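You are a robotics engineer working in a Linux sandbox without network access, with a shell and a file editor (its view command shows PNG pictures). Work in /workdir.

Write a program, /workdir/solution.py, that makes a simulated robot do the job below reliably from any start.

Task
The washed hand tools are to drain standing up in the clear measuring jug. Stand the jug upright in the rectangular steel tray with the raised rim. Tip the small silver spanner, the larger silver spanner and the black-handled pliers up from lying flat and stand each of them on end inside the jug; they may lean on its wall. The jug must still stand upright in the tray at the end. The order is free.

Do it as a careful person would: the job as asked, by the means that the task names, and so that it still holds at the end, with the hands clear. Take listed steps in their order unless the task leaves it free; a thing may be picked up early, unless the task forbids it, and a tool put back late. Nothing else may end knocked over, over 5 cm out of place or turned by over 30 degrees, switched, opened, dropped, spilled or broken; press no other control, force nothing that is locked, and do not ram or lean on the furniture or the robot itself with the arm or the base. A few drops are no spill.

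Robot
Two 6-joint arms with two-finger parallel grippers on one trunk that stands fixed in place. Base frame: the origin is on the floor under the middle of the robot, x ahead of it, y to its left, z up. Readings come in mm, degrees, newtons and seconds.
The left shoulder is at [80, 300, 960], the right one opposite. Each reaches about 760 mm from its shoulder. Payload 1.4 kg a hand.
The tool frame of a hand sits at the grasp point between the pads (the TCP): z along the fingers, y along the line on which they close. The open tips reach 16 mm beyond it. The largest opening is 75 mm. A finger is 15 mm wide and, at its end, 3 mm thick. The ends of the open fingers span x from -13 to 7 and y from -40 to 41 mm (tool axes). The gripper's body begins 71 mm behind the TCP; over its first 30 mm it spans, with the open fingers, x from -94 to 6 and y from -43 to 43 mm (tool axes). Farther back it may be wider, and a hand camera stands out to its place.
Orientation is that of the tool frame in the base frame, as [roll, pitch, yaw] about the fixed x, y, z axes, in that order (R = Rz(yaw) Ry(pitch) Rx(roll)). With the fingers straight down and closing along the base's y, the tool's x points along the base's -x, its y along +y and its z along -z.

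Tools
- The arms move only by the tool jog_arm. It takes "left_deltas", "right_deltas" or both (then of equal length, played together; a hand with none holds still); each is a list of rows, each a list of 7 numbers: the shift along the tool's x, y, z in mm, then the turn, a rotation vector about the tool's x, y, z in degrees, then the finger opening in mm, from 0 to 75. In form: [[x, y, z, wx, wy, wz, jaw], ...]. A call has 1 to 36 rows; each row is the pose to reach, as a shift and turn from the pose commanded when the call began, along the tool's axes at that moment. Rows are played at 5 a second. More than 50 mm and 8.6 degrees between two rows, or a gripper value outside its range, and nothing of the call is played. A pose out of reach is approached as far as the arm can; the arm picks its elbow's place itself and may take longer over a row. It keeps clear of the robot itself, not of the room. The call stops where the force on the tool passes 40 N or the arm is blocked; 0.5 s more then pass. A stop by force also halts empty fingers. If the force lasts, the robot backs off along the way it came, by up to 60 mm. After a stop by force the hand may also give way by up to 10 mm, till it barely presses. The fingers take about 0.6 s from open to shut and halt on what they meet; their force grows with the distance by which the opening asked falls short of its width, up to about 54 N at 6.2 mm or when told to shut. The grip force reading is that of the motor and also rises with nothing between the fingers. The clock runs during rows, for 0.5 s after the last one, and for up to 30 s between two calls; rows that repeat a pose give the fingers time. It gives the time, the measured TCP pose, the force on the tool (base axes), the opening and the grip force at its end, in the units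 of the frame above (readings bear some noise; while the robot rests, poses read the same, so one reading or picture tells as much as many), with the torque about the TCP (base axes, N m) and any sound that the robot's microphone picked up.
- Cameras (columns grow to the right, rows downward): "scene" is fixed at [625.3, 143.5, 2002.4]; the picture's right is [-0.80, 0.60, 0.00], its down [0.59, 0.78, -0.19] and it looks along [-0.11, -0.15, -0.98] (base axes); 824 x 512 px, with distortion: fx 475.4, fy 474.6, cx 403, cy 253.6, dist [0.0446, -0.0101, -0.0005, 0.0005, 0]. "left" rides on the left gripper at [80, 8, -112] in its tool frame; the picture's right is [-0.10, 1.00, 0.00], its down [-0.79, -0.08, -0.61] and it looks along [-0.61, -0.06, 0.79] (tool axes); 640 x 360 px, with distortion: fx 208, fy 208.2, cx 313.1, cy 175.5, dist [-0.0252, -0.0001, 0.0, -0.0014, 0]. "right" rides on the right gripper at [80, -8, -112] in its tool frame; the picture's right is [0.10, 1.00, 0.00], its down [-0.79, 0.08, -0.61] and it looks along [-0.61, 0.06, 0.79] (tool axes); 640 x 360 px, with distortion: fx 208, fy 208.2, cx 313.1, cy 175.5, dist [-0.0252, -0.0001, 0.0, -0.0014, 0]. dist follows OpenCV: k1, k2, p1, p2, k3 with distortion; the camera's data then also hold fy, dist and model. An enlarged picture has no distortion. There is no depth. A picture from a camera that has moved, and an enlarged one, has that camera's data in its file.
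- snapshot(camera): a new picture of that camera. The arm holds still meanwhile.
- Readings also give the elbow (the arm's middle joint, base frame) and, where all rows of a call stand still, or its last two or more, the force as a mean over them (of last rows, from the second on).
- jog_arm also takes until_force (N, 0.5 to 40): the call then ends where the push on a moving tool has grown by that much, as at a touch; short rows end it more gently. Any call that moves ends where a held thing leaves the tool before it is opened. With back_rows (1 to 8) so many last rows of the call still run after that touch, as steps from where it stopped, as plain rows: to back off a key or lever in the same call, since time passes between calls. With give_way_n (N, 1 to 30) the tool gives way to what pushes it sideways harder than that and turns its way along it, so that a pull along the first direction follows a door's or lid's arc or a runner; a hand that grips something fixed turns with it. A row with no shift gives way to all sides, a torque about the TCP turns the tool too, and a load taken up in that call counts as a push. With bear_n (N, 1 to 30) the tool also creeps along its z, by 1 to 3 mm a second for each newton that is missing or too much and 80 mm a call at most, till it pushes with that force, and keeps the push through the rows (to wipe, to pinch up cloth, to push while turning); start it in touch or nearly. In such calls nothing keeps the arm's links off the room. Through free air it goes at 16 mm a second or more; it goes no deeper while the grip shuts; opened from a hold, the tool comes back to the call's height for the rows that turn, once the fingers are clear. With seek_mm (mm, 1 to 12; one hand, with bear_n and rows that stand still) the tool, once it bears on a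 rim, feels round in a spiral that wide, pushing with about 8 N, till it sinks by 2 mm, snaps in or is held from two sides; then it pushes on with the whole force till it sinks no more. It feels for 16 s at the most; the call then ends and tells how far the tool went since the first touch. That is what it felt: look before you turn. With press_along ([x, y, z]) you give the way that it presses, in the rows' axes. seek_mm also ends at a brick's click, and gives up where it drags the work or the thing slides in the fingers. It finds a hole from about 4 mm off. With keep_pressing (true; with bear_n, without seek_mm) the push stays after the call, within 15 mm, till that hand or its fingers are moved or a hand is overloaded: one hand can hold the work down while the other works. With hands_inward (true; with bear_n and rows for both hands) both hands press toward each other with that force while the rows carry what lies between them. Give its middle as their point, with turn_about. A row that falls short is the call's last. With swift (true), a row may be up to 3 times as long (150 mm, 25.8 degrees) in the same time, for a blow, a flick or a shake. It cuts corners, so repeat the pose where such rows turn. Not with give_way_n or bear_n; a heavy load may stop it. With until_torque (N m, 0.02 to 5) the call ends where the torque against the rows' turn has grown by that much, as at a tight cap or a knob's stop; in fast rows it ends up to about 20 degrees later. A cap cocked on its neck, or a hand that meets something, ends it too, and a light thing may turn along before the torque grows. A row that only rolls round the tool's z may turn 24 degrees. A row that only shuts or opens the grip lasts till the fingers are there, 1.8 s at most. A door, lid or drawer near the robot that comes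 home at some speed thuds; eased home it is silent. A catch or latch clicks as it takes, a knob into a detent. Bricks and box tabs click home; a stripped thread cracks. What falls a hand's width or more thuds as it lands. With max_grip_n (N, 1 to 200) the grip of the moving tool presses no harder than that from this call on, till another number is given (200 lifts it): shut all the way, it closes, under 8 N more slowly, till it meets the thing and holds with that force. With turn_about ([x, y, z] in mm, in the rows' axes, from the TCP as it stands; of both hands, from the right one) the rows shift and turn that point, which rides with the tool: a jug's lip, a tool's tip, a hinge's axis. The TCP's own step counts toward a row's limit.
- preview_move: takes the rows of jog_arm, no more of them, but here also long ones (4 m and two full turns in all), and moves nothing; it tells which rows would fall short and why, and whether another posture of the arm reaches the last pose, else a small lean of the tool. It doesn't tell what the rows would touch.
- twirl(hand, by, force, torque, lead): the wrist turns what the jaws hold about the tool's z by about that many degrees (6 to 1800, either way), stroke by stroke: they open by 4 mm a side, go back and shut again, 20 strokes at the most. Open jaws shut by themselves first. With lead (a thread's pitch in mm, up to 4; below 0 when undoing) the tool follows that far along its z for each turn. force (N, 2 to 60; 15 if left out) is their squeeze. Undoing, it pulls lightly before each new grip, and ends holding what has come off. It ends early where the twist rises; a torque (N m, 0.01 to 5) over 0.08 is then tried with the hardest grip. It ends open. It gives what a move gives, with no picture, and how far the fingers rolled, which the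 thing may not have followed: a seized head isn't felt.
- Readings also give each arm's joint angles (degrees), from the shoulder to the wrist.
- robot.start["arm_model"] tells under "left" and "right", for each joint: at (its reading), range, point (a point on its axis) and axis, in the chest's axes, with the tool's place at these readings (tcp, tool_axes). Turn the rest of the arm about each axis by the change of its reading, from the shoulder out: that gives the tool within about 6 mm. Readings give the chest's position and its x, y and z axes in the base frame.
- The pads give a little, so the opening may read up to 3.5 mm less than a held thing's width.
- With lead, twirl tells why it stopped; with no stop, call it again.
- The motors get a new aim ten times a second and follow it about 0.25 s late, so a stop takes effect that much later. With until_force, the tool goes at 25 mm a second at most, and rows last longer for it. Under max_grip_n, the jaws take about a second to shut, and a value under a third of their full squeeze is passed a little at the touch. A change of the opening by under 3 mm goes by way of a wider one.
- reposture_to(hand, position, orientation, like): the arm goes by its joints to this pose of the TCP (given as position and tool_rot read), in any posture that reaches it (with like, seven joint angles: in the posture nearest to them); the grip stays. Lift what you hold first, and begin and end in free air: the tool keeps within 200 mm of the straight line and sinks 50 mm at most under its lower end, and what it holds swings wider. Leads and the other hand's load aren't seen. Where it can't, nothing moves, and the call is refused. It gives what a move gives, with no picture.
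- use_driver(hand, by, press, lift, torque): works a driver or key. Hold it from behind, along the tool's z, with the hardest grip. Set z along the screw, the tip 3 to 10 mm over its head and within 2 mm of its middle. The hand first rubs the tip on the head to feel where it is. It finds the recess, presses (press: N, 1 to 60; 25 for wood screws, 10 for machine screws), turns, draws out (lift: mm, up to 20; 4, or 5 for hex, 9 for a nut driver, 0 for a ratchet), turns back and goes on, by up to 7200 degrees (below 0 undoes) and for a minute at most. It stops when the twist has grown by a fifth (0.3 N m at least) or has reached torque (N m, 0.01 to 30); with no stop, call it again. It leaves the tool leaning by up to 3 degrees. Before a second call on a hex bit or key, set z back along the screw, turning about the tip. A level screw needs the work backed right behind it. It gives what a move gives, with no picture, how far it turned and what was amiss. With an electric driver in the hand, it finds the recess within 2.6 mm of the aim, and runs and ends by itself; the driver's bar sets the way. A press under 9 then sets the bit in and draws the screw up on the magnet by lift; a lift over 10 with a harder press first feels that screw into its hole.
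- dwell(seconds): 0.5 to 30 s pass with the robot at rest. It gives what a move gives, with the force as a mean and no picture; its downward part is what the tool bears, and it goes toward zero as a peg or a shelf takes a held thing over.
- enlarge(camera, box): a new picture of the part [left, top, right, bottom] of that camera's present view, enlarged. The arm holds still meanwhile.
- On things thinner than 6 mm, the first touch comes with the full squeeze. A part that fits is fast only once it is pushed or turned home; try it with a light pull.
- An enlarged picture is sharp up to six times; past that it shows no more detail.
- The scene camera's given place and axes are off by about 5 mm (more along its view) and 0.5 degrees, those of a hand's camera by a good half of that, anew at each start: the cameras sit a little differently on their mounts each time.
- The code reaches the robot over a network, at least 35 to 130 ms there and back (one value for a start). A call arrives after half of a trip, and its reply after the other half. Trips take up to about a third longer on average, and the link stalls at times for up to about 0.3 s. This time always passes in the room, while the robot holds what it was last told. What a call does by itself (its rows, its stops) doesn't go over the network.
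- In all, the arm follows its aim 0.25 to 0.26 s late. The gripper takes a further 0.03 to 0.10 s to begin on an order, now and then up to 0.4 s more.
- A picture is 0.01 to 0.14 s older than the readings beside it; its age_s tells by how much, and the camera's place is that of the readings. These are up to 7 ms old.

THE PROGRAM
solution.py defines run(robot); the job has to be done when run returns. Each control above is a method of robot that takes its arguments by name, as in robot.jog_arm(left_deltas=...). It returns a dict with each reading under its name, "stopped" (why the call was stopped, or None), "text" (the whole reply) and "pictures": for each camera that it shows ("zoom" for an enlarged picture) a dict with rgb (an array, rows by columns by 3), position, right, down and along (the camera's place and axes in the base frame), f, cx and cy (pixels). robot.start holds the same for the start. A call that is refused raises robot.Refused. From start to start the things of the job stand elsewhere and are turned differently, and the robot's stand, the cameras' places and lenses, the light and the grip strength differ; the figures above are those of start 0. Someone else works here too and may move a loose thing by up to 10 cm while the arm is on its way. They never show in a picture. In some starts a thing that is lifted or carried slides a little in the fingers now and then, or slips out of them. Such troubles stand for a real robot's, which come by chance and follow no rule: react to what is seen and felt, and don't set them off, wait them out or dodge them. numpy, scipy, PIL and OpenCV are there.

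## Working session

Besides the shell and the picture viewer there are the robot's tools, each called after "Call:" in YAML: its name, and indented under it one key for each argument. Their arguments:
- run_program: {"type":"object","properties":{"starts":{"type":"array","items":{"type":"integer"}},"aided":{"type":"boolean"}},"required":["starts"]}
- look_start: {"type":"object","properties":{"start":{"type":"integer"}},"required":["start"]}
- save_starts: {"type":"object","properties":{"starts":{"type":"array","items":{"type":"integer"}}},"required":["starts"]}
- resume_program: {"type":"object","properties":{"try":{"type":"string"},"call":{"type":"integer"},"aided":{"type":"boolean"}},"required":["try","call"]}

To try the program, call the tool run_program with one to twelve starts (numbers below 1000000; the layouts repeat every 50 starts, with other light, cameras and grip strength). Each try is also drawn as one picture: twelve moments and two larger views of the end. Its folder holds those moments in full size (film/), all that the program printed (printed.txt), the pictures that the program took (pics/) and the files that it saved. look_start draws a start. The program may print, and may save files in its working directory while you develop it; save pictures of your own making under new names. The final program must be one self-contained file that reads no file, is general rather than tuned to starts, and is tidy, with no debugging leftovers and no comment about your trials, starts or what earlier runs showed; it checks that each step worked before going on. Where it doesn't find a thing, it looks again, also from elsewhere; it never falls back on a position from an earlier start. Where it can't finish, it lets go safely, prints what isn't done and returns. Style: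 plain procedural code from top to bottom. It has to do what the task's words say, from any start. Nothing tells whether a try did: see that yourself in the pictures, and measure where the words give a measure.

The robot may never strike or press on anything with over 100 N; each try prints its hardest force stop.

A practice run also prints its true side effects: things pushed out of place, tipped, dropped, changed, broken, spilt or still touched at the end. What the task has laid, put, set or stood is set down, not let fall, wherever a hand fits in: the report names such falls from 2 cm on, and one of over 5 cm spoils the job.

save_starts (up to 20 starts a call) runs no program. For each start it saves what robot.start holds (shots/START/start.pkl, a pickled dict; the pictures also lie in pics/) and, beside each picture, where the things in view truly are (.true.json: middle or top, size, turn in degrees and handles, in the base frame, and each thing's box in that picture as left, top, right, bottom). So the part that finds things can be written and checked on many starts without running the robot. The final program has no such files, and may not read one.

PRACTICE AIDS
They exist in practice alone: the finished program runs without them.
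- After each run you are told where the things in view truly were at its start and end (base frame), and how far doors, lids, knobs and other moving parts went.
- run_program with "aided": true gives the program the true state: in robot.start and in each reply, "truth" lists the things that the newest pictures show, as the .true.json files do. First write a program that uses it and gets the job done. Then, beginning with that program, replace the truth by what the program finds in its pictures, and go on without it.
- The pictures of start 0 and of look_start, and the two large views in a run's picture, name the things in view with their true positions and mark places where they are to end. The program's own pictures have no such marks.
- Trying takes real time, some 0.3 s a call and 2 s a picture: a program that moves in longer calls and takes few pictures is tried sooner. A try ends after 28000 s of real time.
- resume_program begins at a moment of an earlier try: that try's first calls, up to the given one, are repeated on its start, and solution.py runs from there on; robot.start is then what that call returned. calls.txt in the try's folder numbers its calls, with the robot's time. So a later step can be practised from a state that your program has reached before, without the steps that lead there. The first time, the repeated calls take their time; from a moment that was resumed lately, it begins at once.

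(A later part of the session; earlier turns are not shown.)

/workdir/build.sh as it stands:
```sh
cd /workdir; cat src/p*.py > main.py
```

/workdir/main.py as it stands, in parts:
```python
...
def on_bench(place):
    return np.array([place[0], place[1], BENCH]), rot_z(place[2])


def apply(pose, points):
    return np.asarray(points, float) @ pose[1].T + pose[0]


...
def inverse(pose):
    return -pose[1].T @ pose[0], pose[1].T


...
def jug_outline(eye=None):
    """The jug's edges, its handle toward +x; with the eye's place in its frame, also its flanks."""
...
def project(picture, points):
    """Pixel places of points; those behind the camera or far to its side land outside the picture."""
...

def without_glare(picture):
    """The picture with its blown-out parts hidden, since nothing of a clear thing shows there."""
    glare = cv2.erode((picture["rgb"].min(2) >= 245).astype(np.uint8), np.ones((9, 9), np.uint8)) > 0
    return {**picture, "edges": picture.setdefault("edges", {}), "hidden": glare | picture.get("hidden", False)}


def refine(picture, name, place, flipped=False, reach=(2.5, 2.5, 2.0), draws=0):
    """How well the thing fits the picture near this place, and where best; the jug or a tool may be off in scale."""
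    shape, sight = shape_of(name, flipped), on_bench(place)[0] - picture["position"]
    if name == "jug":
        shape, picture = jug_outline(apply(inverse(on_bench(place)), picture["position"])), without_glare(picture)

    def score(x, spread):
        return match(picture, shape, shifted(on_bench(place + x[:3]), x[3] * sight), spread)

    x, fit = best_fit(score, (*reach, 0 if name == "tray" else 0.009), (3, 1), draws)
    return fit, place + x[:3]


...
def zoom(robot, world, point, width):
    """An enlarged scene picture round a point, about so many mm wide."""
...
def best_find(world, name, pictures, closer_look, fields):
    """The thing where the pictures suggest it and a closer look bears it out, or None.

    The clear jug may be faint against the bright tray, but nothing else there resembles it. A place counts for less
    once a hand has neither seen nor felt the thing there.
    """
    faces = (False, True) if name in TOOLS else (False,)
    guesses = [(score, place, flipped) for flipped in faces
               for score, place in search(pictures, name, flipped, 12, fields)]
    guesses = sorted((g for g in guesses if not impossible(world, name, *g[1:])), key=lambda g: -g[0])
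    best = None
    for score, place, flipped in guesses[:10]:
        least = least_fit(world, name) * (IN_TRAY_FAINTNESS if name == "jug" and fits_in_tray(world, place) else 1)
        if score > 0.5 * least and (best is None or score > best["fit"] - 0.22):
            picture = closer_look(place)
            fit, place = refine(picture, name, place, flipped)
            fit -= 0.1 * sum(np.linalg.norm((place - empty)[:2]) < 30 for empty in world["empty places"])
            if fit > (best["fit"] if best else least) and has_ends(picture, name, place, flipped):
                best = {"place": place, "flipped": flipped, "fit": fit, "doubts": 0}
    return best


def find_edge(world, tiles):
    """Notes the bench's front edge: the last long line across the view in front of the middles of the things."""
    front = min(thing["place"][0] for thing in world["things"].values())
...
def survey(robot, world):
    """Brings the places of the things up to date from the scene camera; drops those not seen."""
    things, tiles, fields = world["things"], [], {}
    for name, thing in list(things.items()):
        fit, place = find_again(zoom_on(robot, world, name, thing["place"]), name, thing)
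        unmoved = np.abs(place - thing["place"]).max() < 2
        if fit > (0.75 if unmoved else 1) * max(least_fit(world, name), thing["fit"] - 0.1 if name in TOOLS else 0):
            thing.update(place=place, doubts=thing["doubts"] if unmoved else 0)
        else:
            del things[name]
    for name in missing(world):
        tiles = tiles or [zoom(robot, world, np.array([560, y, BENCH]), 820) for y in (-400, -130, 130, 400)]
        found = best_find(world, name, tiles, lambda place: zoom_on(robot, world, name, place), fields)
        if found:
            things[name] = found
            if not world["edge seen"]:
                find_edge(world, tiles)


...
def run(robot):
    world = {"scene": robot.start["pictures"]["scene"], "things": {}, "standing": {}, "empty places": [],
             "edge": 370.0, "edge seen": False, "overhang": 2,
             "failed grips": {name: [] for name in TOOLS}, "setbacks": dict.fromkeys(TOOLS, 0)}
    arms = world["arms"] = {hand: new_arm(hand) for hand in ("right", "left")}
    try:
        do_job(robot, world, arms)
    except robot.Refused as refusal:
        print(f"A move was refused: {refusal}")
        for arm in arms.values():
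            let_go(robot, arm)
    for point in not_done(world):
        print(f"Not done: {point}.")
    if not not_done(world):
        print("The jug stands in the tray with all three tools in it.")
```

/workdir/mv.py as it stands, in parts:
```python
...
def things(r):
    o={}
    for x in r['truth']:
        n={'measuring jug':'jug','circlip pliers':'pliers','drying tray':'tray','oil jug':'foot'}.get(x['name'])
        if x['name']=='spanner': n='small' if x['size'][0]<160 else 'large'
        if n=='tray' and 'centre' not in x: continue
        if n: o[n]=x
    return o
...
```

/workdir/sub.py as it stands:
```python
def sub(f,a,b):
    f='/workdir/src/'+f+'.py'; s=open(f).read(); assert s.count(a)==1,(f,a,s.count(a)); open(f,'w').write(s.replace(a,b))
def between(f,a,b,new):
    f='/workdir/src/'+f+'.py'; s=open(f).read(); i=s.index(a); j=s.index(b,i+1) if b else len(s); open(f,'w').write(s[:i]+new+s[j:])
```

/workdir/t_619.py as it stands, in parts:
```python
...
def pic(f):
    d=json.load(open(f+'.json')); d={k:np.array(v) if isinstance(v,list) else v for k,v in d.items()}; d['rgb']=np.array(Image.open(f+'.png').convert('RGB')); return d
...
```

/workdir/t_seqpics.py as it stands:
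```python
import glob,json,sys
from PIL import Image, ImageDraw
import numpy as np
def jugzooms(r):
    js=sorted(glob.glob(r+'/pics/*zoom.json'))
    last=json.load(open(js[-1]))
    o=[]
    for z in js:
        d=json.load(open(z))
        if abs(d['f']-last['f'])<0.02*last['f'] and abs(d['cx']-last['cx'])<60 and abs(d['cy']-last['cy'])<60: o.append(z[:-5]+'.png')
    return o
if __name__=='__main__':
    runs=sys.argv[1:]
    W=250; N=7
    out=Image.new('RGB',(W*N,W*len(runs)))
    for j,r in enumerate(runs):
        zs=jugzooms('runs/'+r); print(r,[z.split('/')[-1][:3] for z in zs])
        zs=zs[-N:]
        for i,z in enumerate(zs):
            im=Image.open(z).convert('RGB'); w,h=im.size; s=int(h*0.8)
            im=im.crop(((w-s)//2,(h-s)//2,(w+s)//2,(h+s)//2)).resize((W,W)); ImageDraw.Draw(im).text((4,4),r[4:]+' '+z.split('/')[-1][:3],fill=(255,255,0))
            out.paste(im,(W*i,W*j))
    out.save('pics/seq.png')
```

```bash
cd /workdir
cat > e1.py <<'E'
from sub import *
between('p2','def without_glare','def refine','''def in_glare(picture, pixels):
    """Whether many of these pixels lie in blown-out parts of the picture, where nothing of a clear thing shows."""
    glare = cv2.erode((picture["rgb"].min(2) >= 245).astype(np.uint8), np.ones((9, 9), np.uint8))
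    return map_coordinates(glare, pixels[:, ::-1].T, order=0).mean() > 0.35


''')
sub('p2','''    if name == "jug":
        shape, picture = jug_outline(apply(inverse(on_bench(place)), picture["position"])), without_glare(picture)
''','''    if name == "jug":
        shape = jug_outline(apply(inverse(on_bench(place)), picture["position"]))
        if in_glare(picture, project(picture, apply(on_bench(place), shape[0]))):
            return 0.0, place
''')
sub('p5','''                best = {"place": place, "flipped": flipped, "fit": fit, "doubts": 0}
    return best
''','''                best = {"place": place, "flipped": flipped, "fit": fit, "doubts": 0}
    lost = world["lost"].get(name)
    if best and lost and np.linalg.norm((best["place"] - lost["place"])[:2]) < 10:
        best["doubts"] = lost["doubts"]
    return best
''')
sub('p5','''            del things[name]
''','''            world["lost"][name] = things.pop(name)
''')
sub('p9','''"standing": {}, "empty places": [],
             "edge": 370.0,''','''"standing": {}, "lost": {},
             "empty places": [], "edge": 370.0,''')
E
cat sub.py; python e1.py; sh build.sh; grep -n "without_glare" main.py; python - <<'E'
from t_619 import *
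import glob
from t_seqpics import jugzooms
def glare_share(p,place):
    g=cv2.erode((p["rgb"].min(2)>=245).astype(np.uint8),np.ones((9,9),np.uint8)); sh=jug_outline(apply(inverse(on_bench(place)),p['position']))
    return map_coordinates(g,project(p,apply(on_bench(place),sh[0]))[:,::-1].T,order=0).mean()
o=[]
for r in sorted(glob.glob('runs/06[1-4]_*')+glob.glob('runs/05[248]_*')):
    fs=sorted(glob.glob(r+'/pics/*zoom.json'))
    if not fs: continue
    p=pic(fs[-1][:-5]); g=cv2.erode((p["rgb"].min(2)>=245).astype(np.uint8),np.ones((9,9),np.uint8)); h,w=g.shape
    v=g[h//2-110:h//2+110,w//2-110:w//2+110].mean()
    if v>0.03: o.append(f'{r[5:]}:{v:.2f}')
print(*o)
E
```

```text
def sub(f,a,b):
    f='/workdir/src/'+f+'.py'; s=open(f).read(); assert s.count(a)==1,(f,a,s.count(a)); open(f,'w').write(s.replace(a,b))
def between(f,a,b,new):
    f='/workdir/src/'+f+'.py'; s=open(f).read(); i=s.index(a); j=s.index(b,i+1) if b else len(s); open(f,'w').write(s[:i]+new+s[j:])
052_start35:0.37 054_start35:0.54 054_start38:0.11 058_start35:0.31 058_start88:0.07 064_start613:0.03 064_start616:0.63 064_start617:0.07 064_start622:0.04
```

```bash
cd /workdir; ls src; wc -l src/*; cat build.sh; cat src/p9*
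```

```text
p1.py
p2.py
p3.py
p4.py
p5.py
p6.py
p7.py
p8.py
p9.py
  185 src/p1.py
  154 src/p2.py
  176 src/p3.py
  249 src/p4.py
  302 src/p5.py
  121 src/p6.py
  278 src/p7.py
  188 src/p8.py
  100 src/p9.py
 1753 total
cd /workdir; cat src/p*.py > main.py
# ---------------------------------------------------------------- the job

MOST_STEPS, MOST_SETBACKS = 44, 10


def nearer_first(arms, thing):
    return sorted(arms.values(), key=lambda arm: -SIDE[arm["hand"]] * thing["place"][1])


def jug_step(robot, world, arms):
    """Takes the jug to the tray; gives whether an arm could try, and what went wrong."""
    if "jug" in world["things"] and "tray" in world["things"]:
        for arm in nearer_first(arms, world["things"]["jug"]):
            plan = plan_jug(world, arm)
            if plan:
                return True, move_jug(robot, world, arm, *plan)
    return False, "the jug or the tray is not seen or is out of reach"


def plan_tools(world, arms):
    """The next thing to do with a tool, as (action, arm, name, what else the action needs), or None.

    Where a tool lies too crowded for anything else, a finger may brush the other tools or pass the bench's edge.
    """
    lying = [name for name in TOOLS if name in world["things"]]
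    for crowded in (False, True):
        for name in [name for name in lying if world["setbacks"][name] < MOST_SETBACKS]:
            heeded = {key: thing for key, thing in world["things"].items() if key == name or key not in TOOLS}
            view = {**world, "things": heeded, "overhang": 25} if crowded else world
            near, far = nearer_first(arms, world["things"][name])
            for arm in (near, far):
                if grip := plan_pick(view, arm, name, -np.inf if crowded else -4.5):
                    return put_in_jug, arm, name, [grip]
            for arm in (near, far):
                if laying := plan_relay(view, arm, name):
                    return relay, arm, name, laying
            if laying := plan_passing(view, near, far, name):
                return relay, near, name, laying
            for arm in (near, far):
                if stroke := plan_rake(view, arm, name, 50 if crowded else 190):
                    return rake, arm, name, stroke
    return None


def tool_step(robot, world, arms):
    """Stands a tool in the jug or moves it to a better place for that; gives what jug_step gives."""
    plan = plan_tools(world, arms)
    if plan is None:
        return False, "the remaining tools are not seen or are out of reach"
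    action, arm, name, details = plan
    trouble = action(robot, world, arm, name, *details)
    world["setbacks"][name] += bool(trouble)
    if trouble and name in world["things"] and world["things"][name]["doubts"] > 1:
        world["empty places"].append(world["things"].pop(name)["place"])
    return True, trouble


def not_done(world):
    open_points = [] if jug_in_tray(world) else ["standing the jug in the tray"]
    return open_points + [f"standing the {name} in the jug" for name in TOOLS if name not in world["standing"]]


def do_job(robot, world, arms):
    first_parking(robot, arms)
    survey(robot, world)
    look_around(robot, world, arms)
    for arm in arms.values():
        if not calibrate_hand(robot, world, arm):
            print(f"The {arm['hand']} hand's place is known only roughly.")
    idle = 0
    for _ in range(MOST_STEPS):
        if not not_done(world) or idle > 1:
            return
        tried, trouble = (tool_step if jug_in_tray(world) else jug_step)(robot, world, arms)
        idle = 0 if tried else idle + 1
        if trouble:
            print(f"Looking again: {trouble}.")
        if not tried:
            world["empty places"].clear()
        clear_hands(robot, world)
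        survey(robot, world)
        if trouble or not jug_in_tray(world):
            look_around(robot, world, arms)


def run(robot):
    world = {"scene": robot.start["pictures"]["scene"], "things": {}, "standing": {}, "lost": {},
             "empty places": [], "edge": 370.0, "edge seen": False, "overhang": 2,
             "failed grips": {name: [] for name in TOOLS}, "setbacks": dict.fromkeys(TOOLS, 0)}
    arms = world["arms"] = {hand: new_arm(hand) for hand in ("right", "left")}
    try:
        do_job(robot, world, arms)
    except robot.Refused as refusal:
        print(f"A move was refused: {refusal}")
        for arm in arms.values():
            let_go(robot, arm)
    for point in not_done(world):
        print(f"Not done: {point}.")
    if not not_done(world):
        print("The jug stands in the tray with all three tools in it.")
```

```bash
cd /workdir; cat src/p7*
```

```text
# ---------------------------------------------------------------- planning for the tools

ENDS = {"small spanner": [(-70.5, 0), (71, 0)], "large spanner": [(-87, 0), (87, 0)], "pliers": [(-90, 12), (87, 0)]}
# Places to grip a tool: x, y, the direction toward the end that is to go down, and a merit.
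END_GRIPS = {"small spanner": [(-45, 0, 0, 0), (41, 0, 180, -0.5), (-61, 0, 0, -3), (60, 0, 180, -5)],
             "large spanner": [(-55, 0, 0, 0), (49, 0, 180, 0)],
             "pliers": [(-62, 38.2, -4, 0), (-62, -18, -4, 0)]}
OTHER_GRIPS = {"small spanner": [(x, 0, 0, -abs(x) / 25) for x in (-45, -22, 0, 22, 41)],
               "large spanner": [(x, 0, 0, -abs(x) / 25) for x in (-55, -28, 0, 25, 49)],
               "pliers": [(-40, 32.8, -20, 0), (-40, -17.7, 4, 0), (-70, 38.7, 0, -2), (-70, -17.1, -9, -2),
                          (40, 0, 0, -2)]}
GRIP_SECTION = {"small spanner": (11, 4), "large spanner": (15, 5), "pliers": (10, 13)}
BALANCE = {"small spanner": 2, "large spanner": 2, "pliers": -16}
SECTOR = {"small spanner": 60, "large spanner": -60, "pliers": 10}
# A tool whose foot is too near the wall that it leans on slides round; one whose foot is too far from it slides down.
FOOT_AHEAD = {"small spanner": (12, 5, -4, -16), "large spanner": (18, 8, -4, -16), "pliers": (18, 8, -4, -16)}
MOST_LEAN = {"small spanner": 25, "large spanner": 35, "pliers": 35}
OPENING, HOVER = 38.0, 45.0
# Ways to rake ever farther tools: the gap behind the tool, whether the fingers ride on it, and their leans.
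RAKE_PASSES = [(11, False, (20, 28, 35, 42, 48)), (6, False, (20, 28, 35, 42, 48)),
               (3, True, (42, 48, 52, 56, 60)), (-1, True, (52, 56, 60)), (-5, True, (56, 60))]


def fingertips(opening, back=0):
    """The corners of the fingers' cross-sections so far behind their ends."""
    return np.array([[x, side * (opening / 2 + d), 16 - back]
                     for x in (-5 - 0.92 * back, 6.5) for side in (1, -1) for d in (0, 3 + 0.21 * back)])


def make_grip(name, flipped, site, tilt, roll):
    """The hand's pose in the tool's frame, the lower fingertip on the bench, and the tool's foot and top."""
    mirror = -1 if flipped else 1
    width, height = GRIP_SECTION[name]
    R = grasp_turn(mirror * site[2], tilt, roll)
    position = np.array([site[0], mirror * site[1], height / 2]) - R @ [0, 0, 14]
    slide = unit(UP - R[:, 1] * R[2, 1])
    position -= slide * apply((position, R), fingertips(width))[:, 2].min() / slide[2]
    top, foot = (np.array([x, mirror * y, height / 2]) for x, y in ENDS[name][::1 if abs(site[2]) < 90 else -1])
    tilt_cost = 0.2 * max(tilt - 8, 0.5 * (8 - tilt)) if name == "pliers" else 0.1 * abs(tilt - 22)
    merit = site[3] - 0.2 * abs(roll) - tilt_cost
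    return {"pose": (position, R), "foot": foot, "top": top, "tilt": tilt, "roll": roll, "merit": merit}


def grip_choices(name, flipped, to_stand):
    """All grips on a tool: near an end to stand it up, or anywhere to lay it down elsewhere."""
    rolls = (0, 10, -10, 20, -20) if name == "pliers" else (0,)
    if to_stand:
        sites, tilts, rolls = END_GRIPS[name], (0, 8, 16, 24) if name == "pliers" else (12, 18, 24, 30), rolls[:3]
    else:
        sites = [(x, y, toward + back, merit) for x, y, toward, merit in OTHER_GRIPS[name] for back in (0, 180)]
        tilts = (-45, -38, -30, -20, -10, 0, 10, 20)
    grips = [make_grip(name, flipped, site, tilt, roll) for site in sites for tilt in tilts for roll in rolls]
    return [grip for grip in grips if apply(grip["pose"], np.vstack([PALM, CAMERA]))[:, 2].min() > 14]


def room_at_bench(world, arm, name, pose, opening):
    """What the joints and the hand have to spare with the fingertips on the bench; not above 0 if they don't fit."""
    spare = min(8, *(slack(arm, shifted(pose, height * UP)) - 1 for height in (-18, 10)))
    if spare <= 0:
        return spare
    points = apply(pose, hand_points(opening))
    inside_edge = apply(pose, fingertips(opening))[:, 0].min() - world["edge"] + world["overhang"]
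    return min(spare, clearance(world, points, all_but(name)) - 3, clearance(world, points, ["jug"]) - 15,
               wrist_room(world, arm, pose) - 12, inside_edge / 2)


def ranked_grips(world, arm, name, place, choices):
    """The grips that the hand can take on a tool at this place, as (merit, grip), best first."""
    found = []
    for grip in choices:
        spare = room_at_bench(world, arm, name, chain(on_bench(place), grip["pose"]), OPENING)
        if spare > 0:
            failures = sum((np.linalg.norm(grip["pose"][0] - failed["pose"][0]) < 12)
                           + 0.7 * (grip["tilt"] == failed["tilt"]) for failed in world["failed grips"][name])
            found.append((spare + grip["merit"] - 3 * failures, grip))
    return sorted(found, key=lambda item: -item[0])


def standing_pose(world, grip, heading, lean, ahead, height):
    """The pose of a tool over the jug's floor, its foot so far ahead of the middle, leaning forward."""
    up = unit(grip["top"] - grip["foot"])
    side = unit(np.cross(up, grip["pose"][1][:, 2]))
    R = rot_z(heading) @ rot_y(lean) @ np.array([np.cross(side, up), side, up])
    foot = on_bench(world["things"]["jug"]["place"])[0] + rot_z(heading) @ [ahead, 0, TRAY_FLOOR + JUG_FLOOR + height]
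    return foot - R @ grip["foot"], R


def way_in(world, arm, name, grip, heading, lean, ahead, leeway):
    """The tool's poses from above the jug down to its floor, as upright as the arm allows; or None."""
    points, hand = tool_points(name, world["things"][name]), apply(grip["pose"], hand_points(20))
    poses = []
    for height in range(0, 196, 15):
        while True:
            pose = standing_pose(world, grip, heading, lean, ahead * (1 - height / 195), height)
            room = clearance(world, apply(pose, points), ["jug"])
            if slack(arm, chain(pose, grip["pose"])) > 1.5 - leeway / 3 and (room > min(height / 4, 18) or lean <= 0):
                break
            lean -= 3
            if lean < -40:
                return None
        if min(room, clearance(world, apply(pose, hand), ["jug"])) < min(3 + height / 6, 14) - leeway:
            return None
        poses.append(pose)
    return poses[::-1]


def crowding(world, points):
    """How much too near these points come to the small spanner in the jug, which is short enough to topple."""
    return max(7 - clearance(world, points, ["small spanner"]), 0) if "small spanner" in world["standing"] else 0


def plan_standing(world, arm, name, grip, snags=(), leeway=0, watch=None):
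    """The tool's poses on its way in and the pose in which it will lean on a free part of the wall; or None.

    Headings that leave the watching hand its side view are preferred.
    """
    points, hand = tool_points(name, world["things"][name]), apply(grip["pose"], hand_points(32))
    fingers = len(hand) - len(PALM) - len(MOTORS) - len(CAMERA)
    others = [other for other in TOOLS if other != name]
    outward = azimuth(on_bench(world["things"]["jug"]["place"])[0] - arm_base(arm["hand"]))
    options = []
    for aside in range(-75, 76, 15):
        for ahead in FOOT_AHEAD[name] + ((-28, 28) if leeway else ()):
            poses = {lean: standing_pose(world, grip, outward + aside, lean, ahead, 0)
                     for lean in range(8 - 2 * leeway, 36, 2)}
            resting = next((lean for lean in poses if clearance(world, apply(poses[lean], points), ["jug"]) < 6), 34)
            for lean in range(min(poses), resting, 2):
                spare = min(8, reach_to_spare(arm, chain(poses[lean], grip["pose"])) - 2)
                if spare <= -leeway:
                    continue
                tool, held = apply(poses[lean], points), apply(poses[lean], hand)
                spare = min(spare, clearance(world, held[:fingers], ["jug"]) - 4,
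                            clearance(world, held[fingers:], ["jug", "tray"]) - 10)
                if spare > -leeway:
                    swept = np.vstack([tool, held, apply(poses[resting], points)])
                    merit = spare + 0.6 * min(15, clearance(world, swept, others)) - crowding(world, swept)
                    merit -= 0.05 * abs(aside - SECTOR[name]) + 0.2 * resting + 0.5 * (resting - lean)
                    merit -= 5 if watch and abs(wrap(outward + aside - watch["heading"])) > 36 else 0
                    for snag in snags:
                        merit += 0.3 * min(60, np.linalg.norm(tool - apply(snag, points), axis=1)[[0, -1]].sum())
                    options.append((merit, outward + aside, lean, ahead, poses[resting]))
    for _, heading, lean, ahead, at_rest in sorted(options, key=lambda option: -option[0])[:25]:
        way = way_in(world, arm, name, grip, heading, lean, ahead, leeway)
        if way:
            return way, at_rest
    return None


def standing_cost(world, arm, name, grip):
    """What speaks against standing the tool up with this grip: much lean, or brushing the small spanner."""
    plan = plan_standing(world, arm, name, grip)
    lean = np.degrees(np.arccos(plan[1][1][2] @ unit(grip["top"] - grip["foot"]))) if plan else 90
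    if lean >= MOST_LEAN[name]:
        return np.inf
    points = tool_points(name, world["things"][name])
    swept = np.vstack([apply(pose, points) for pose in (*plan[0], plan[1])])
    return 0.3 * max(lean - 18, 0) + 0.6 * crowding(world, swept)


def best_end_grip(world, arm, name, place, choices):
    """The best of these grips for taking the tool from this place to the jug, as (merit, grip)."""
    best = -np.inf, None
    for merit, grip in ranked_grips(world, arm, name, place, choices):
        if merit > best[0] and "cost" not in grip:
            grip["cost"] = standing_cost(world, arm, name, grip)
        if merit > best[0] and merit - grip["cost"] > best[0]:
            best = merit - grip["cost"], grip
    return best


def plan_pick(world, arm, name, least):
    """A grip of some merit with which to take the tool straight to the jug, or None; one on the tray's rim has none."""
    thing = world["things"][name]
    if clearance(world, apply(on_bench(thing["place"]), tool_points(name, thing)), ["tray"]) < 0:
        return None
    merit, grip = best_end_grip(world, arm, name, thing["place"], grip_choices(name, thing["flipped"], True))
    return grip if merit > least else None


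def lies_free(world, name, place, margin):
    points = apply(on_bench(place), tool_points(name, world["things"][name]))
    return (points[:, 0].min() > world["edge"] + 8 and clearance(world, points, all_but(name)) > margin
            and (np.abs(apply(inverse(on_bench(world["things"]["tray"]["place"])), points[0])[:2]) > TRAY_HALF).any())


def plan_laying(world, arm, name, ys, merit_of):
    """A grip, and the nearest free place of some merit, at one of these y, to lay the tool; or None."""
    thing = world["things"][name]
    choices = grip_choices(name, thing["flipped"], False)
    grips = [grip for _, grip in ranked_grips(world, arm, name, thing["place"], choices)]
    xs = world["edge"] + np.arange(40, 200, 25)
    places = [np.array([x, y, yaw]) for x in xs for y in ys for yaw in range(0, 360, 15)]
    places.sort(key=lambda p: np.linalg.norm(p[:2] - thing["place"][:2]) + abs(wrap(p[2] - thing["place"][2])))
    for least, margin in ((4.5, 20), (1, 12), (-4, 8)):
        for place in places if grips else []:
            if lies_free(world, name, place, margin) and merit_of(place) > least:
                for grip in grips[:12]:
                    if room_at_bench(world, arm, name, chain(on_bench(place), grip["pose"]), OPENING) > 2:
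                        return grip, place
    return None


def plan_relay(world, arm, name):
    """A grip, and a place to lay the tool so that the same hand can then take it to the jug; or None."""
    choices = grip_choices(name, world["things"][name]["flipped"], True)
    return plan_laying(world, arm, name, SIDE[arm["hand"]] * np.arange(130, 480, 55),
                       lambda place: best_end_grip(world, arm, name, place, choices)[0])


def plan_passing(world, arm, other, name):
    """A grip, and a place to lay the tool for the other hand, where that one is nearer to the jug; or None."""
    things = world["things"]
    if things["jug"]["place"][1] * SIDE[other["hand"]] < 0:
        return None
    choices = [grip for grip in grip_choices(name, things[name]["flipped"], False) if not grip["roll"]]

    def merit_of(place):
        return max((merit + 5 for merit, _ in ranked_grips(world, other, name, place, choices)), default=-np.inf)

    return plan_laying(world, arm, name, np.arange(-160, 161, 40), merit_of)


def rake_hands(name, outward, leans):
    """The ways to rake, as (opening, place along the tool, turn of the hand): on two fingertips, then on one."""
    for opening, along in ((75, 0), (55, 0), (55, 14), (55, -14)):
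        for lean in (20, 28, 35, 41, 46):
            yield opening, along, grasp_turn(0, -lean, 0)
    for along in (-16, -45, 14, 38) if name == "pliers" else (0, 15, -15, 30, -30, 50, -50, 68, -68):
        for lean in leans:
            for swing, tilt in ((90, 0), (-90, 0), (120, -15), (-120, -15))[:4 if lean < 50 else 2]:
                yield 0, along, rot_z(outward) @ rot_y(-lean) @ grasp_turn(swing, tilt, 0)


def rake_start(world, name, frame, opening, R, gap, riding):
    """The hand's pose with its tips so far behind the tool, or its nearer handle, on the frame's x axis.

    Riding fingers rest on the tool's far edge, their tips off the bench, and draw it by friction.
    """
    thing, height = world["things"][name], GRIP_SECTION[name][1]
    points = apply(inverse(frame), apply(on_bench(thing["place"]), tool_points(name, thing)))
    across = points[np.abs(points[:, 1]) < opening / 2 + 12, 0]
    behind = across.min() + 5 * riding if opening or np.ptp(across) < (45 if riding else 60) else across.max() - 18
    ends = np.vstack([fingertips(opening, back) for back in range(0, 24, 2)]) @ R.T
    lowest = ends[ends[:, 2].argmin()]
    front = ends[ends[:, 2] < lowest[2] + (2 if riding else height), 0].max()
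    return chain(frame, (np.array([behind - gap - front, -ends[:8, 1].mean(), riding * (height - 3) - lowest[2]]), R))


def dragged(place, frame, distance, lever):
    """Where a tool comes to lie when drawn along the frame's x axis; drawn off its middle, it trails round."""
    swing = np.degrees(np.arctan(np.sinh(distance * lever / (50 ** 2 + lever ** 2))))
    middle = rot_z(swing) @ (on_bench(place)[0] - frame[0]) + apply(frame, [distance, 0, 0])
    return np.r_[middle[:2], place[2] + swing]


def plan_rake(world, arm, name, longest):
    """A stroke that draws a far tool nearer: first pose, shift, opening and the tool's new place; or None."""
    thing = world["things"][name]
    place, choices = thing["place"], grip_choices(name, thing["flipped"], True)
    inward = azimuth(arm_base(arm["hand"]) - on_bench(place)[0])
    side = np.sign(wrap(inward - place[2]))
    for gap, riding, leans in RAKE_PASSES:
        for opening, along, R in rake_hands(name, inward + 180 - place[2] - 90 * side, leans):
            frame = chain(on_bench(place), (np.array([along, 0, 0]), rot_z(90 * side)))
            start, strokes = rake_start(world, name, frame, opening, R, gap, riding), []
            for distance in range(10, longest + 1, 10) if room_at_bench(world, arm, name, start, opening) > 1 else []:
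                end = dragged(place, frame, distance, 0 if opening else side * (along - BALANCE[name]))
                shift = (distance + gap) * frame[1][:, 0]
                if (abs(end[2] - place[2]) > 45 or not lies_free(world, name, end, 3 if distance < 30 else 8)
                        or room_at_bench(world, arm, name, shifted(start, shift), opening) <= 0):
                    break
                merit = max(best_end_grip(world, arm, name, end, choices)[0] - 0.01 * distance, 0.02 * distance - 20)
                strokes.append((merit, (start, shift, opening, end)))
            if len(strokes) > 2:
                return max(strokes[2:], key=lambda stroke: stroke[0])[1]
    return None
```

```bash
cd /workdir; cat src/p5.py src/p6.py
```

```text
# ---------------------------------------------------------------- looking at the bench

LEAST_FIT = {"tray": 0.6, "jug": 0.44, "large spanner": 0.54, "small spanner": 0.56, "pliers": 0.5}
IN_TRAY_FAINTNESS = 0.68
LEAST_CROSSWISE_FIT = {"large spanner": 0.42, "small spanner": 0.42, "pliers": 0.19}


def zoom(robot, world, point, width):
    """An enlarged scene picture round a point, about so many mm wide."""
    scene = world["scene"]
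    size = np.array(scene["rgb"].shape[1::-1], float)
    half = size / 2 * min(1, width * scene["f"] / ((point - scene["position"]) @ scene["along"]) / size[0])
    middle = np.clip(project(scene, point), half, size - half)
    return robot.enlarge(camera="scene", box=[int(v) for v in (*(middle - half), *(middle + half))])["pictures"]["zoom"]


def zoom_on(robot, world, name, place):
    height = JUG_HEIGHT / 2 if name == "jug" else 0
    return zoom(robot, world, on_bench(place)[0] + height * UP, {"tray": 480, "jug": 400}.get(name, 330))


def hand_picture(robot, arm):
    """A new picture of the hand's camera, with the camera given in the tool frame."""
    hand = arm["hand"]
    picture = robot.snapshot(camera=hand)["pictures"][hand]
    return hand_view(picture, hand, read_joints(arm), grip_width(arm))


def viewpoint(world, arm, target, roll):
    """A pose above the height of the jug from which the hand's camera looks at the target."""
    heading = azimuth(target - arm_base(arm["hand"]))
    for distance in (190, 230, 270, 320, 380):
        for pitch in range(165, 110, -5):
            R = rot_z(heading - 0.2 * roll) @ rot_y(pitch) @ rot_z(roll)
            pose = target - R @ [25, 0, distance], R
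            if slack(arm, pose) > 4 and open_space(world, apply(pose, hand_points(75)), BENCH + JUG_HEIGHT, TOOLS) > 25:
                return pose
    return None


def views_of(robot, world, arm, targets):
    """Hand camera pictures of these (point, roll) pairs."""
    views = []
    for target, roll in targets:
        pose = viewpoint(world, arm, target, roll)
        if pose is not None and travel(robot, world, arm, pose, floor=BENCH + JUG_HEIGHT, opening=75):
            views.append(hand_picture(robot, arm))
    park(robot, world, arm)
    return views


def least_fit(world, name):
    """The fit at which a thing counts as found; tools standing in the jug hide some of its edges."""
    return LEAST_FIT[name] * (1 - 0.08 * len(world["standing"]) if name == "jug" else 1)


def fits_in_tray(world, place):
    """Whether the jug, at this place, stands inside the tray's rim."""
    if "tray" not in world["things"]:
        return False
    middle = apply(inverse(on_bench(world["things"]["tray"]["place"])), on_bench(place)[0])
    return bool((np.abs(middle[:2]) < TRAY_HALF - JUG_BASE - 12).all())


def impossible(world, name, place, flipped):
    """Whether a thing here would be off the bench or in another thing, or the filled jug far from the tray."""
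    if world["edge seen"] and place[0] < world["edge"] - 5:
        return True
    things, points = world["things"], apply(on_bench(place), shape_of(name, flipped)[0][::8])
    if name == "jug" and world["standing"] and "tray" in things:
        return np.linalg.norm(place[:2] - things["tray"]["place"][:2]) > 150
    if name not in TOOLS:
        return False
    if "jug" in things and np.linalg.norm(points[:, :2] - things["jug"]["place"][:2], axis=1).min() < JUG_BASE - 12:
        return True
    others = [other for other in TOOLS if other != name and other in things]
    return np.mean([clearance(world, point[None], others) < 3 for point in points]) > 0.5


def has_ends(picture, name, place, flipped):
    """Whether a tool's crosswise edges show too; any long straight thing would match the others."""
    points, tangents, weights = shape_of(name, flipped)
    fits = (match(picture, (scale * points, tangents, weights * tangents[:, 1] ** 2), on_bench(place), 1)
            for scale in np.linspace(0.98, 1.02, 5))
    return name not in TOOLS or max(fits) > LEAST_CROSSWISE_FIT[name]


def best_find(world, name, pictures, closer_look, fields):
    """The thing where the pictures suggest it and a closer look bears it out, or None.

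    The clear jug may be faint against the bright tray, but nothing else there resembles it. A place counts for less
    once a hand has neither seen nor felt the thing there.
    """
    faces = (False, True) if name in TOOLS else (False,)
    guesses = [(score, place, flipped) for flipped in faces
               for score, place in search(pictures, name, flipped, 12, fields)]
    guesses = sorted((g for g in guesses if not impossible(world, name, *g[1:])), key=lambda g: -g[0])
    best = None
    for score, place, flipped in guesses[:10]:
        least = least_fit(world, name) * (IN_TRAY_FAINTNESS if name == "jug" and fits_in_tray(world, place) else 1)
        if score > 0.5 * least and (best is None or score > best["fit"] - 0.22):
            picture = closer_look(place)
            fit, place = refine(picture, name, place, flipped)
            fit -= 0.1 * sum(np.linalg.norm((place - empty)[:2]) < 30 for empty in world["empty places"])
            if fit > (best["fit"] if best else least) and has_ends(picture, name, place, flipped):
                best = {"place": place, "flipped": flipped, "fit": fit, "doubts": 0}
    lost = world["lost"].get(name)
    if best and lost and np.linalg.norm((best["place"] - lost["place"])[:2]) < 10:
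        best["doubts"] = lost["doubts"]
    return best


def find_edge(world, tiles):
    """Notes the bench's front edge: the last long line across the view in front of the middles of the things."""
    front = min(thing["place"][0] for thing in world["things"].values())
    field = plan_field(tiles, BENCH).real
    middle = len(field) // 2
    lines = -np.median(field[middle - 200:middle + 200].reshape(8, 50, -1).mean(1), axis=0)
    xs = AREA[0, 0] + CELL * np.arange(len(lines))
    lines[xs > front] = 0
    peaks = (lines > max(0.15, 0.35 * lines.max())) & (lines >= np.roll(lines, 1)) & (lines >= np.roll(lines, -1))
    world["edge"], world["edge seen"] = (float(xs[peaks].max()), True) if peaks.any() else (front - 30, False)


def missing(world):
    return [name for name in LEAST_FIT if name not in world["things"] and name not in world["standing"]]


def find_again(picture, name, thing):
    """How well and where a thing fits round its last place; one that fits there as before needs no wider search."""
    finds = [refine(picture, name, thing["place"], thing["flipped"])]
    if finds[0][0] < thing["fit"] - 0.06 or np.abs(finds[0][1] - thing["place"]).max() > 2:
        finds += [refine(picture, name, thing["place"], thing["flipped"], reach, draws)
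                  for reach, draws in (((5, 5, 4), 300), ((16, 16, 12), 2500))]
    return max(finds, key=lambda found: found[0])


def survey(robot, world):
    """Brings the places of the things up to date from the scene camera; drops those not seen."""
    things, tiles, fields = world["things"], [], {}
    for name, thing in list(things.items()):
        fit, place = find_again(zoom_on(robot, world, name, thing["place"]), name, thing)
        unmoved = np.abs(place - thing["place"]).max() < 2
        if fit > (0.75 if unmoved else 1) * max(least_fit(world, name), thing["fit"] - 0.1 if name in TOOLS else 0):
            thing.update(place=place, doubts=thing["doubts"] if unmoved else 0)
        else:
            world["lost"][name] = things.pop(name)
    for name in missing(world):
        tiles = tiles or [zoom(robot, world, np.array([560, y, BENCH]), 820) for y in (-400, -130, 130, 400)]
        found = best_find(world, name, tiles, lambda place: zoom_on(robot, world, name, place), fields)
        if found:
            things[name] = found
            if not world["edge seen"]:
                find_edge(world, tiles)


def jug_mask(picture, place):
    body = np.vstack([arc(0, 0, JUG_BASE, 0), arc(0, 0, JUG_RIM, JUG_HEIGHT)])
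    return covered(picture, [apply(on_bench(place), body)])


def look_around(robot, world, arms):
    """Looks through the hands' cameras for the things that the scene camera does not show."""
    if not missing(world):
        return
    spots, pictures = [(110, 440), (240, 380), (110, 260), (240, 190), (90, 40), (230, 10)], []
    for hand, arm in arms.items():
        targets = [(np.array([world["edge"] + x, SIDE[hand] * y, BENCH]), 0) for x, y in spots]
        pictures += [moved_picture(view, true_pose(arm, view["q"])) for view in views_of(robot, world, arm, targets)]
    if world["standing"] and "jug" in world["things"]:
        for picture in pictures:
            picture["hidden"] |= jug_mask(picture, world["things"]["jug"]["place"])
    for name in missing(world):
        finds = [best_find(world, name, [picture], lambda place: picture, {}) for picture in pictures]
        if any(finds):
            world["things"][name] = max(filter(None, finds), key=lambda found: found["fit"])


def calibrate_hand(robot, world, arm):
    """Calibrates a hand on the tray and the tools, with other views again where the fit is poor."""
    side = SIDE[arm["hand"]]
    for rolls in ((-80, 0, 80), (-50, 30, 100), (-100, -25, 55)):
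        if "tray" not in world["things"]:
            break
        before = {name: thing["place"] for name, thing in world["things"].items() if name != "jug"}
        targets = [(on_bench(before["tray"])[0], roll) for roll in rolls]
        spanners = [on_bench(before[name])[0] for name in TOOLS[:2] if name in before]
        targets += [(point, roll) for point, roll in zip(spanners, (95, -95)) if point[1] * side > 0]
        views = views_of(robot, world, arm, targets)
        survey(robot, world)
        still = {name: thing for name, thing in world["things"].items()
                 if name in before and np.linalg.norm(thing["place"][:2] - before[name][:2]) < 8}
        if "tray" in still and len(views) >= 2 and calibrate(arm, views, still)[1] > 0.3:
            return True
    return False


def doubted_before(thing):
    """Notes a doubt about a thing's place; True where an earlier doubt has proved groundless."""
    thing["doubts"] += 1
    return thing["doubts"] > 1


def still_there(robot, world, arm, name):
    """Whether the scene camera, looking past the arm, still shows the jug or the tray in its place."""
    thing, pose = world["things"][name], hand_pose(arm)
    wrist = apply(pose, -TCP) + arc(0, 0, 60, 0)
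    elbow = np.array(arm["reply"][arm["hand"] + "_elbow"]) + arc(0, 0, 60, 0)
    bodies = [apply(pose, body) for body in (*gripper_bodies(arm["jaw"]), MOTORS, CAMERA)]
    picture = zoom_on(robot, world, name, thing["place"])
    picture.update({"hidden": covered(picture, bodies + [np.vstack([wrist, elbow, bodies[3]])]), "least seen": 0.3})
    fit = refine(picture, name, thing["place"], reach=(1, 1, 1))[0]
    return fit > 0.55 * least_fit(world, name) or doubted_before(thing)


def seen_from_hand(robot, arm, name, thing, pose):
    """How well the hand's camera finds a lying tool, and the pose at it as a steep enough view corrects it."""
    picture, shape = placed_picture(robot, arm), shape_of(name, thing["flipped"])

    def varied(x):
        return shifted(on_bench(thing["place"] + x[:3]), x[3] * UP)

    x, fit = best_fit(lambda x, spread: match(picture, shape, varied(x), spread), (6, 6, 1.5, 7), (4, 2, 1), 900)
    seen = chain(varied(x), chain(inverse(on_bench(thing["place"])), pose))
    sight = unit(apply(seen, [0, 0, 16]) - picture["position"])
    return fit, shifted(seen, -x[3] * sight / sight[2]) if sight[2] < -0.8 else pose


def side_viewpoint(world, arm, heading, keep_off):
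    """A pose from which the hand's camera looks over the jug, square to a heading and away from a point; or None."""
    jug = on_bench(world["things"]["jug"]["place"])[0]
    for aside in (0, 15, -15, 30, -30, 45, -45):
        for distance in (360, 410, 320):
            for pitch, roll in ((pitch, roll) for roll in (0, 15, -15, 30, -30) for pitch in (125, 135, 115, 145)):
                R = rot_z(heading - 90 * SIDE[arm["hand"]] + aside) @ rot_y(pitch) @ rot_z(roll)
                pose = jug - R @ [45, -200 * R[2, 1], distance], R
                points = apply(pose, hand_points(75))
                apart = min(np.linalg.norm((points - point)[:, :2], axis=1).min() for point in (keep_off, MAST))
                if apart > 180 and slack(arm, pose) > 4 and open_space(world, points, BENCH + 80, all_but()) > 40:
                    return pose
    return None


def placed_picture(robot, arm):
    """A new picture of the hand's camera, with the camera given in the base frame."""
    return moved_picture(hand_picture(robot, arm), hand_pose(arm))


def novelty(empty, picture, usable):
    """How surely each pixel shows something that the same camera's empty view does not, from 0 to 1."""
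    old, new = (cv2.GaussianBlur(np.log(p["rgb"].astype(np.float32) + 12), (0, 0), 0.7) for p in (empty, picture))
    for _ in range(3):
        slopes, change = np.stack(np.gradient((old + new).mean(2) / 2)[::-1], -1), (new - old).mean(2)
        still = usable & (np.abs(change) < 0.3)
        creep = np.linalg.lstsq(slopes[still], -change[still], rcond=None)[0]
        old = cv2.warpAffine(old, np.c_[np.eye(2), creep], old.shape[1::-1], flags=cv2.INTER_CUBIC,
                             borderMode=cv2.BORDER_REPLICATE)
    change = new - old - np.median((new - old)[usable], axis=0)
    size = np.maximum(np.abs(change.mean(2)), 1.5 * np.ptp(change, axis=2))
    texture = cv2.GaussianBlur(np.hypot(*np.gradient(old.mean(2))), (0, 0), 1.5)
    return size ** 2 / (size ** 2 + (0.08 + 2.5 * texture) ** 2)


def hanging_grip(empty, picture, arm, name, thing, grip):
    """How well two side views, without and with the held tool, show it; and the grip as the tool has turned."""
    hand, lying, pivot = hand_pose(arm), inverse(grip["pose"]), np.array([0, 0, 14.0])
    hidden = picture["hidden"] | covered(picture, [apply(hand, body) for body in (*gripper_bodies(10), MOTORS, CAMERA)])
    nearby = covered(picture, [hand[0] + 170 * np.vstack([np.eye(3), -np.eye(3)])]) & ~hidden
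    if not nearby.any():
        return 0.0, grip
    new = novelty(empty, picture, nearby) * ~hidden
    narrow = {spread: cv2.GaussianBlur(new, (0, 0), spread) - cv2.GaussianBlur(new, (0, 0), 8) for spread in (2, 0.8)}
    points = shape_of(name, thing["flipped"])[0][::2]
    points = points[np.linalg.norm(apply(lying, points) - pivot, axis=1) > 25]

    def turned(x):
        R = rot_y(-x[0]) @ turn((grip["roll"] + x[1]) * lying[1][:, 0])
        return chain((pivot - R @ pivot, R), lying)

    def score(x, spread):
        seen = apply(chain(hand, turned(x)), points) + x[2] * picture["right"] + x[3] * picture["down"]
        return map_coordinates(narrow[spread], project(picture, seen)[:, ::-1].T, order=1).mean()

    x, fit = best_fit(score, (16, 4, 6, 4), (2, 0.8), 3000, 0.004)
    return fit, {**grip, "pose": inverse(turned(x))}


def newly_lying(robot, world, name, before, after):
    """The tool where it lies flat in the second of two pictures but not in the first, or None."""
    found = best_find(world, name, [after], lambda place: zoom_on(robot, world, name, place), {})
    if found and refine(before, name, found["place"], found["flipped"])[0] < 0.65 * found["fit"]:
        return found
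    return None


def change_in_jug(before, after, place):
    """The area of the jug, in square mm, that looks different in two pictures of the same view."""
    changed = np.abs(cv2.GaussianBlur(log_grey(after) - log_grey(before), (0, 0), 2)) > 0.15
    pixel = np.linalg.norm(on_bench(place)[0] - before["position"]) / before["f"]
    return (changed & jug_mask(before, place)).sum() * pixel ** 2


# ---------------------------------------------------------------- the jug

JUG_LIFT, PINCH_OPENING = 44.0, 50.0


def grasp_turn(heading, tilt, roll):
    """Fingers down, tool x toward the heading; then tilted toward the heading and rolled about it."""
    return rot_z(heading) @ rot_x(roll) @ rot_y(-tilt) @ rot_x(180)


def jug_in_tray(world):
    return "jug" in world["things"] and fits_in_tray(world, world["things"]["jug"]["place"])


def reach_to_spare(arm, pose):
    """The slack of the joints from a little under this pose to a little over it."""
    return min(slack(arm, shifted(pose, height * UP)) for height in (-15, 20))


def pinch_pose(angle, way, tilt):
    """The hand in the jug's frame: a finger on each side of the wall, as deep as its curve suits the flat fingers."""
    taper, slope = (JUG_RIM - JUG_BASE) / JUG_HEIGHT, np.tan(np.radians(tilt))
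    R = grasp_turn(90 * way, -tilt, way * np.degrees(np.arctan(taper)))
    depth = np.clip(50 / slope, 21, 36)
    ahead = (depth * slope - 11.5 * np.cos(np.radians(tilt))) / 2
    corner = np.array([JUG_RIM - 2 - taper * depth, -way * ahead, JUG_HEIGHT - depth])
    return chain((np.zeros(3), rot_z(angle)), (corner - R @ [6.5, 0, 16], R))


def pinches(world, arm):
    """The ways to pinch the jug's wall, as (merit, pinch); steep fingers are the better ones."""
    jug = on_bench(world["things"]["jug"]["place"])
    found = []
    for angle in (*range(40, 131, 10), *range(-40, -131, -10)):
        for way in (1, -1):
            for tilt in (34, 44, 54, 61, 67, 72):
                pinch = pinch_pose(angle, way, tilt)
                pose = chain(jug, pinch)
                spare = min(10, reach_to_spare(arm, pose))
                if spare > 2:
                    spare = min(spare, clearance(world, apply(pose, PALM), all_but()) - 5,
                                clearance(world, apply(pose, CAMERA), all_but()) - 14,
                                clearance(world, apply(pose, hand_points(PINCH_OPENING)), TOOLS))
                if spare > 2:
                    found.append((spare - 0.25 * max(tilt - 44, 0) - 0.1 * max(abs(abs(angle) - 85) - 25, 0), pinch))
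    return found


def settings(world, arm, pinch, yaw):
    """The places in the tray for the jug held so, as (merit, place): central and handy for the tools' arm."""
    tray = on_bench(world["things"]["tray"]["place"])
    tools_side = sum(thing["place"][1] for name, thing in world["things"].items() if name in TOOLS)
    shoulder = arm_base("left" if tools_side >= 0 else "right")
    own_shoulder, found = arm_base(arm["hand"]), []
    for toward, shift in ((shoulder, 0), (shoulder, 25), (shoulder, 60), (own_shoulder, 20), (own_shoulder, 40)):
        middle = apply(tray, np.clip(shift * unit(toward - tray[0]) @ tray[1], [-42, -14, 0], [42, 14, 0]))
        merit = -0.1 * np.linalg.norm(middle - tray[0]) - 0.2 * max(np.linalg.norm(middle - shoulder) - 625, 0)
        for twist in range(-130, 131, 10):
            place = np.r_[middle[:2], yaw + twist]
            spare = reach_to_spare(arm, chain(on_bench(place), pinch))
            if spare > 2 and middle[0] > min(world["edge"] + 55, tray[0][0] - 1):
                handle = max(abs(wrap(place[2] - azimuth(middle - shoulder))) - 70, 0)
                found.append((merit + min(spare, 10) - 0.06 * handle - 0.02 * abs(twist), place))
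    return found


def carry_poses(start, goal, pinch):
    lifted = [shifted(on_bench(place), JUG_LIFT * UP) for place in (start, goal)]
    count = int(max(np.linalg.norm((goal - start)[:2]) / 18, abs(goal[2] - start[2]) / 5)) + 1
    return [chain(pose, pinch) for pose in [lifted[0], *poses_between(*lifted, count)]]


def plan_jug(world, arm):
    """The best pinch and place in the tray, or None."""
    start = world["things"]["jug"]["place"]
    plans = [(merit + more, pinch, goal) for merit, pinch in pinches(world, arm)
             for more, goal in settings(world, arm, pinch, start[2])]
    for _, pinch, goal in sorted(plans, key=lambda plan: -plan[0]):
        if all(within_reach(arm, pose, 7) for pose in carry_poses(start, goal, pinch)):
            return pinch, goal
    return None


def carry_jug(robot, world, arm, pinch, goal):
    """Sets the pinched jug down in the tray or else back in its place; gives what went wrong, or None."""
    jug, trouble = world["things"]["jug"], None
    grasped = hand_pose(arm)[0][2]
    move_by(robot, arm, JUG_LIFT * UP, 10)
    if holding(arm):
        move_by(robot, arm, (grasped + JUG_LIFT - hand_pose(arm)[0][2]) * UP, 10)
    lead = aimed_pose(arm)[0][2] - BENCH - pinch[0][2] - JUG_LIFT
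    way = [shifted(pose, lead * UP) for pose in carry_poses(jug["place"], goal, pinch)]
    arrived = holding(arm) and follow(robot, arm, way[1:])
    if holding(arm) and not (arrived and still_there(robot, world, arm, "tray")):
        trouble = "the tray is no longer where it was seen" if arrived else "the jug met something"
        passed = np.argmin([np.linalg.norm(pose[0] - aimed_pose(arm)[0]) for pose in way])
        follow(robot, arm, way[passed::-1])
    if holding(arm):
        move_by(robot, arm, (grasped + 26 - hand_pose(arm)[0][2]) * UP, 6)
        lower_to_touch(robot, arm, grasped - 15, 5)
    if not holding(arm):
        return "the jug slipped out of the fingers"
    jug["place"] = jug["place"] if trouble else goal
    return trouble


def move_jug(robot, world, arm, pinch, goal):
    """Takes the jug by its wall into the tray; gives what went wrong, or None."""
    grasp = chain(on_bench(world["things"]["jug"]["place"]), pinch)
    if not travel(robot, world, arm, shifted(grasp, 75 * UP), BENCH + JUG_HEIGHT, opening=PINCH_OPENING):
        return "the hand did not get to the jug"
    if not still_there(robot, world, arm, "jug"):
        return "the jug is no longer where it was seen"
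    if move(robot, arm, grasp, 12) and lag(arm)[2] < 13:
        set_jaws(robot, arm, 0)
    trouble = carry_jug(robot, world, arm, pinch, goal) if holding(arm) else "the fingers missed the jug's wall"
    set_jaws(robot, arm, 30)
    move_by(robot, arm, 75 * UP, 12)
    return trouble
```

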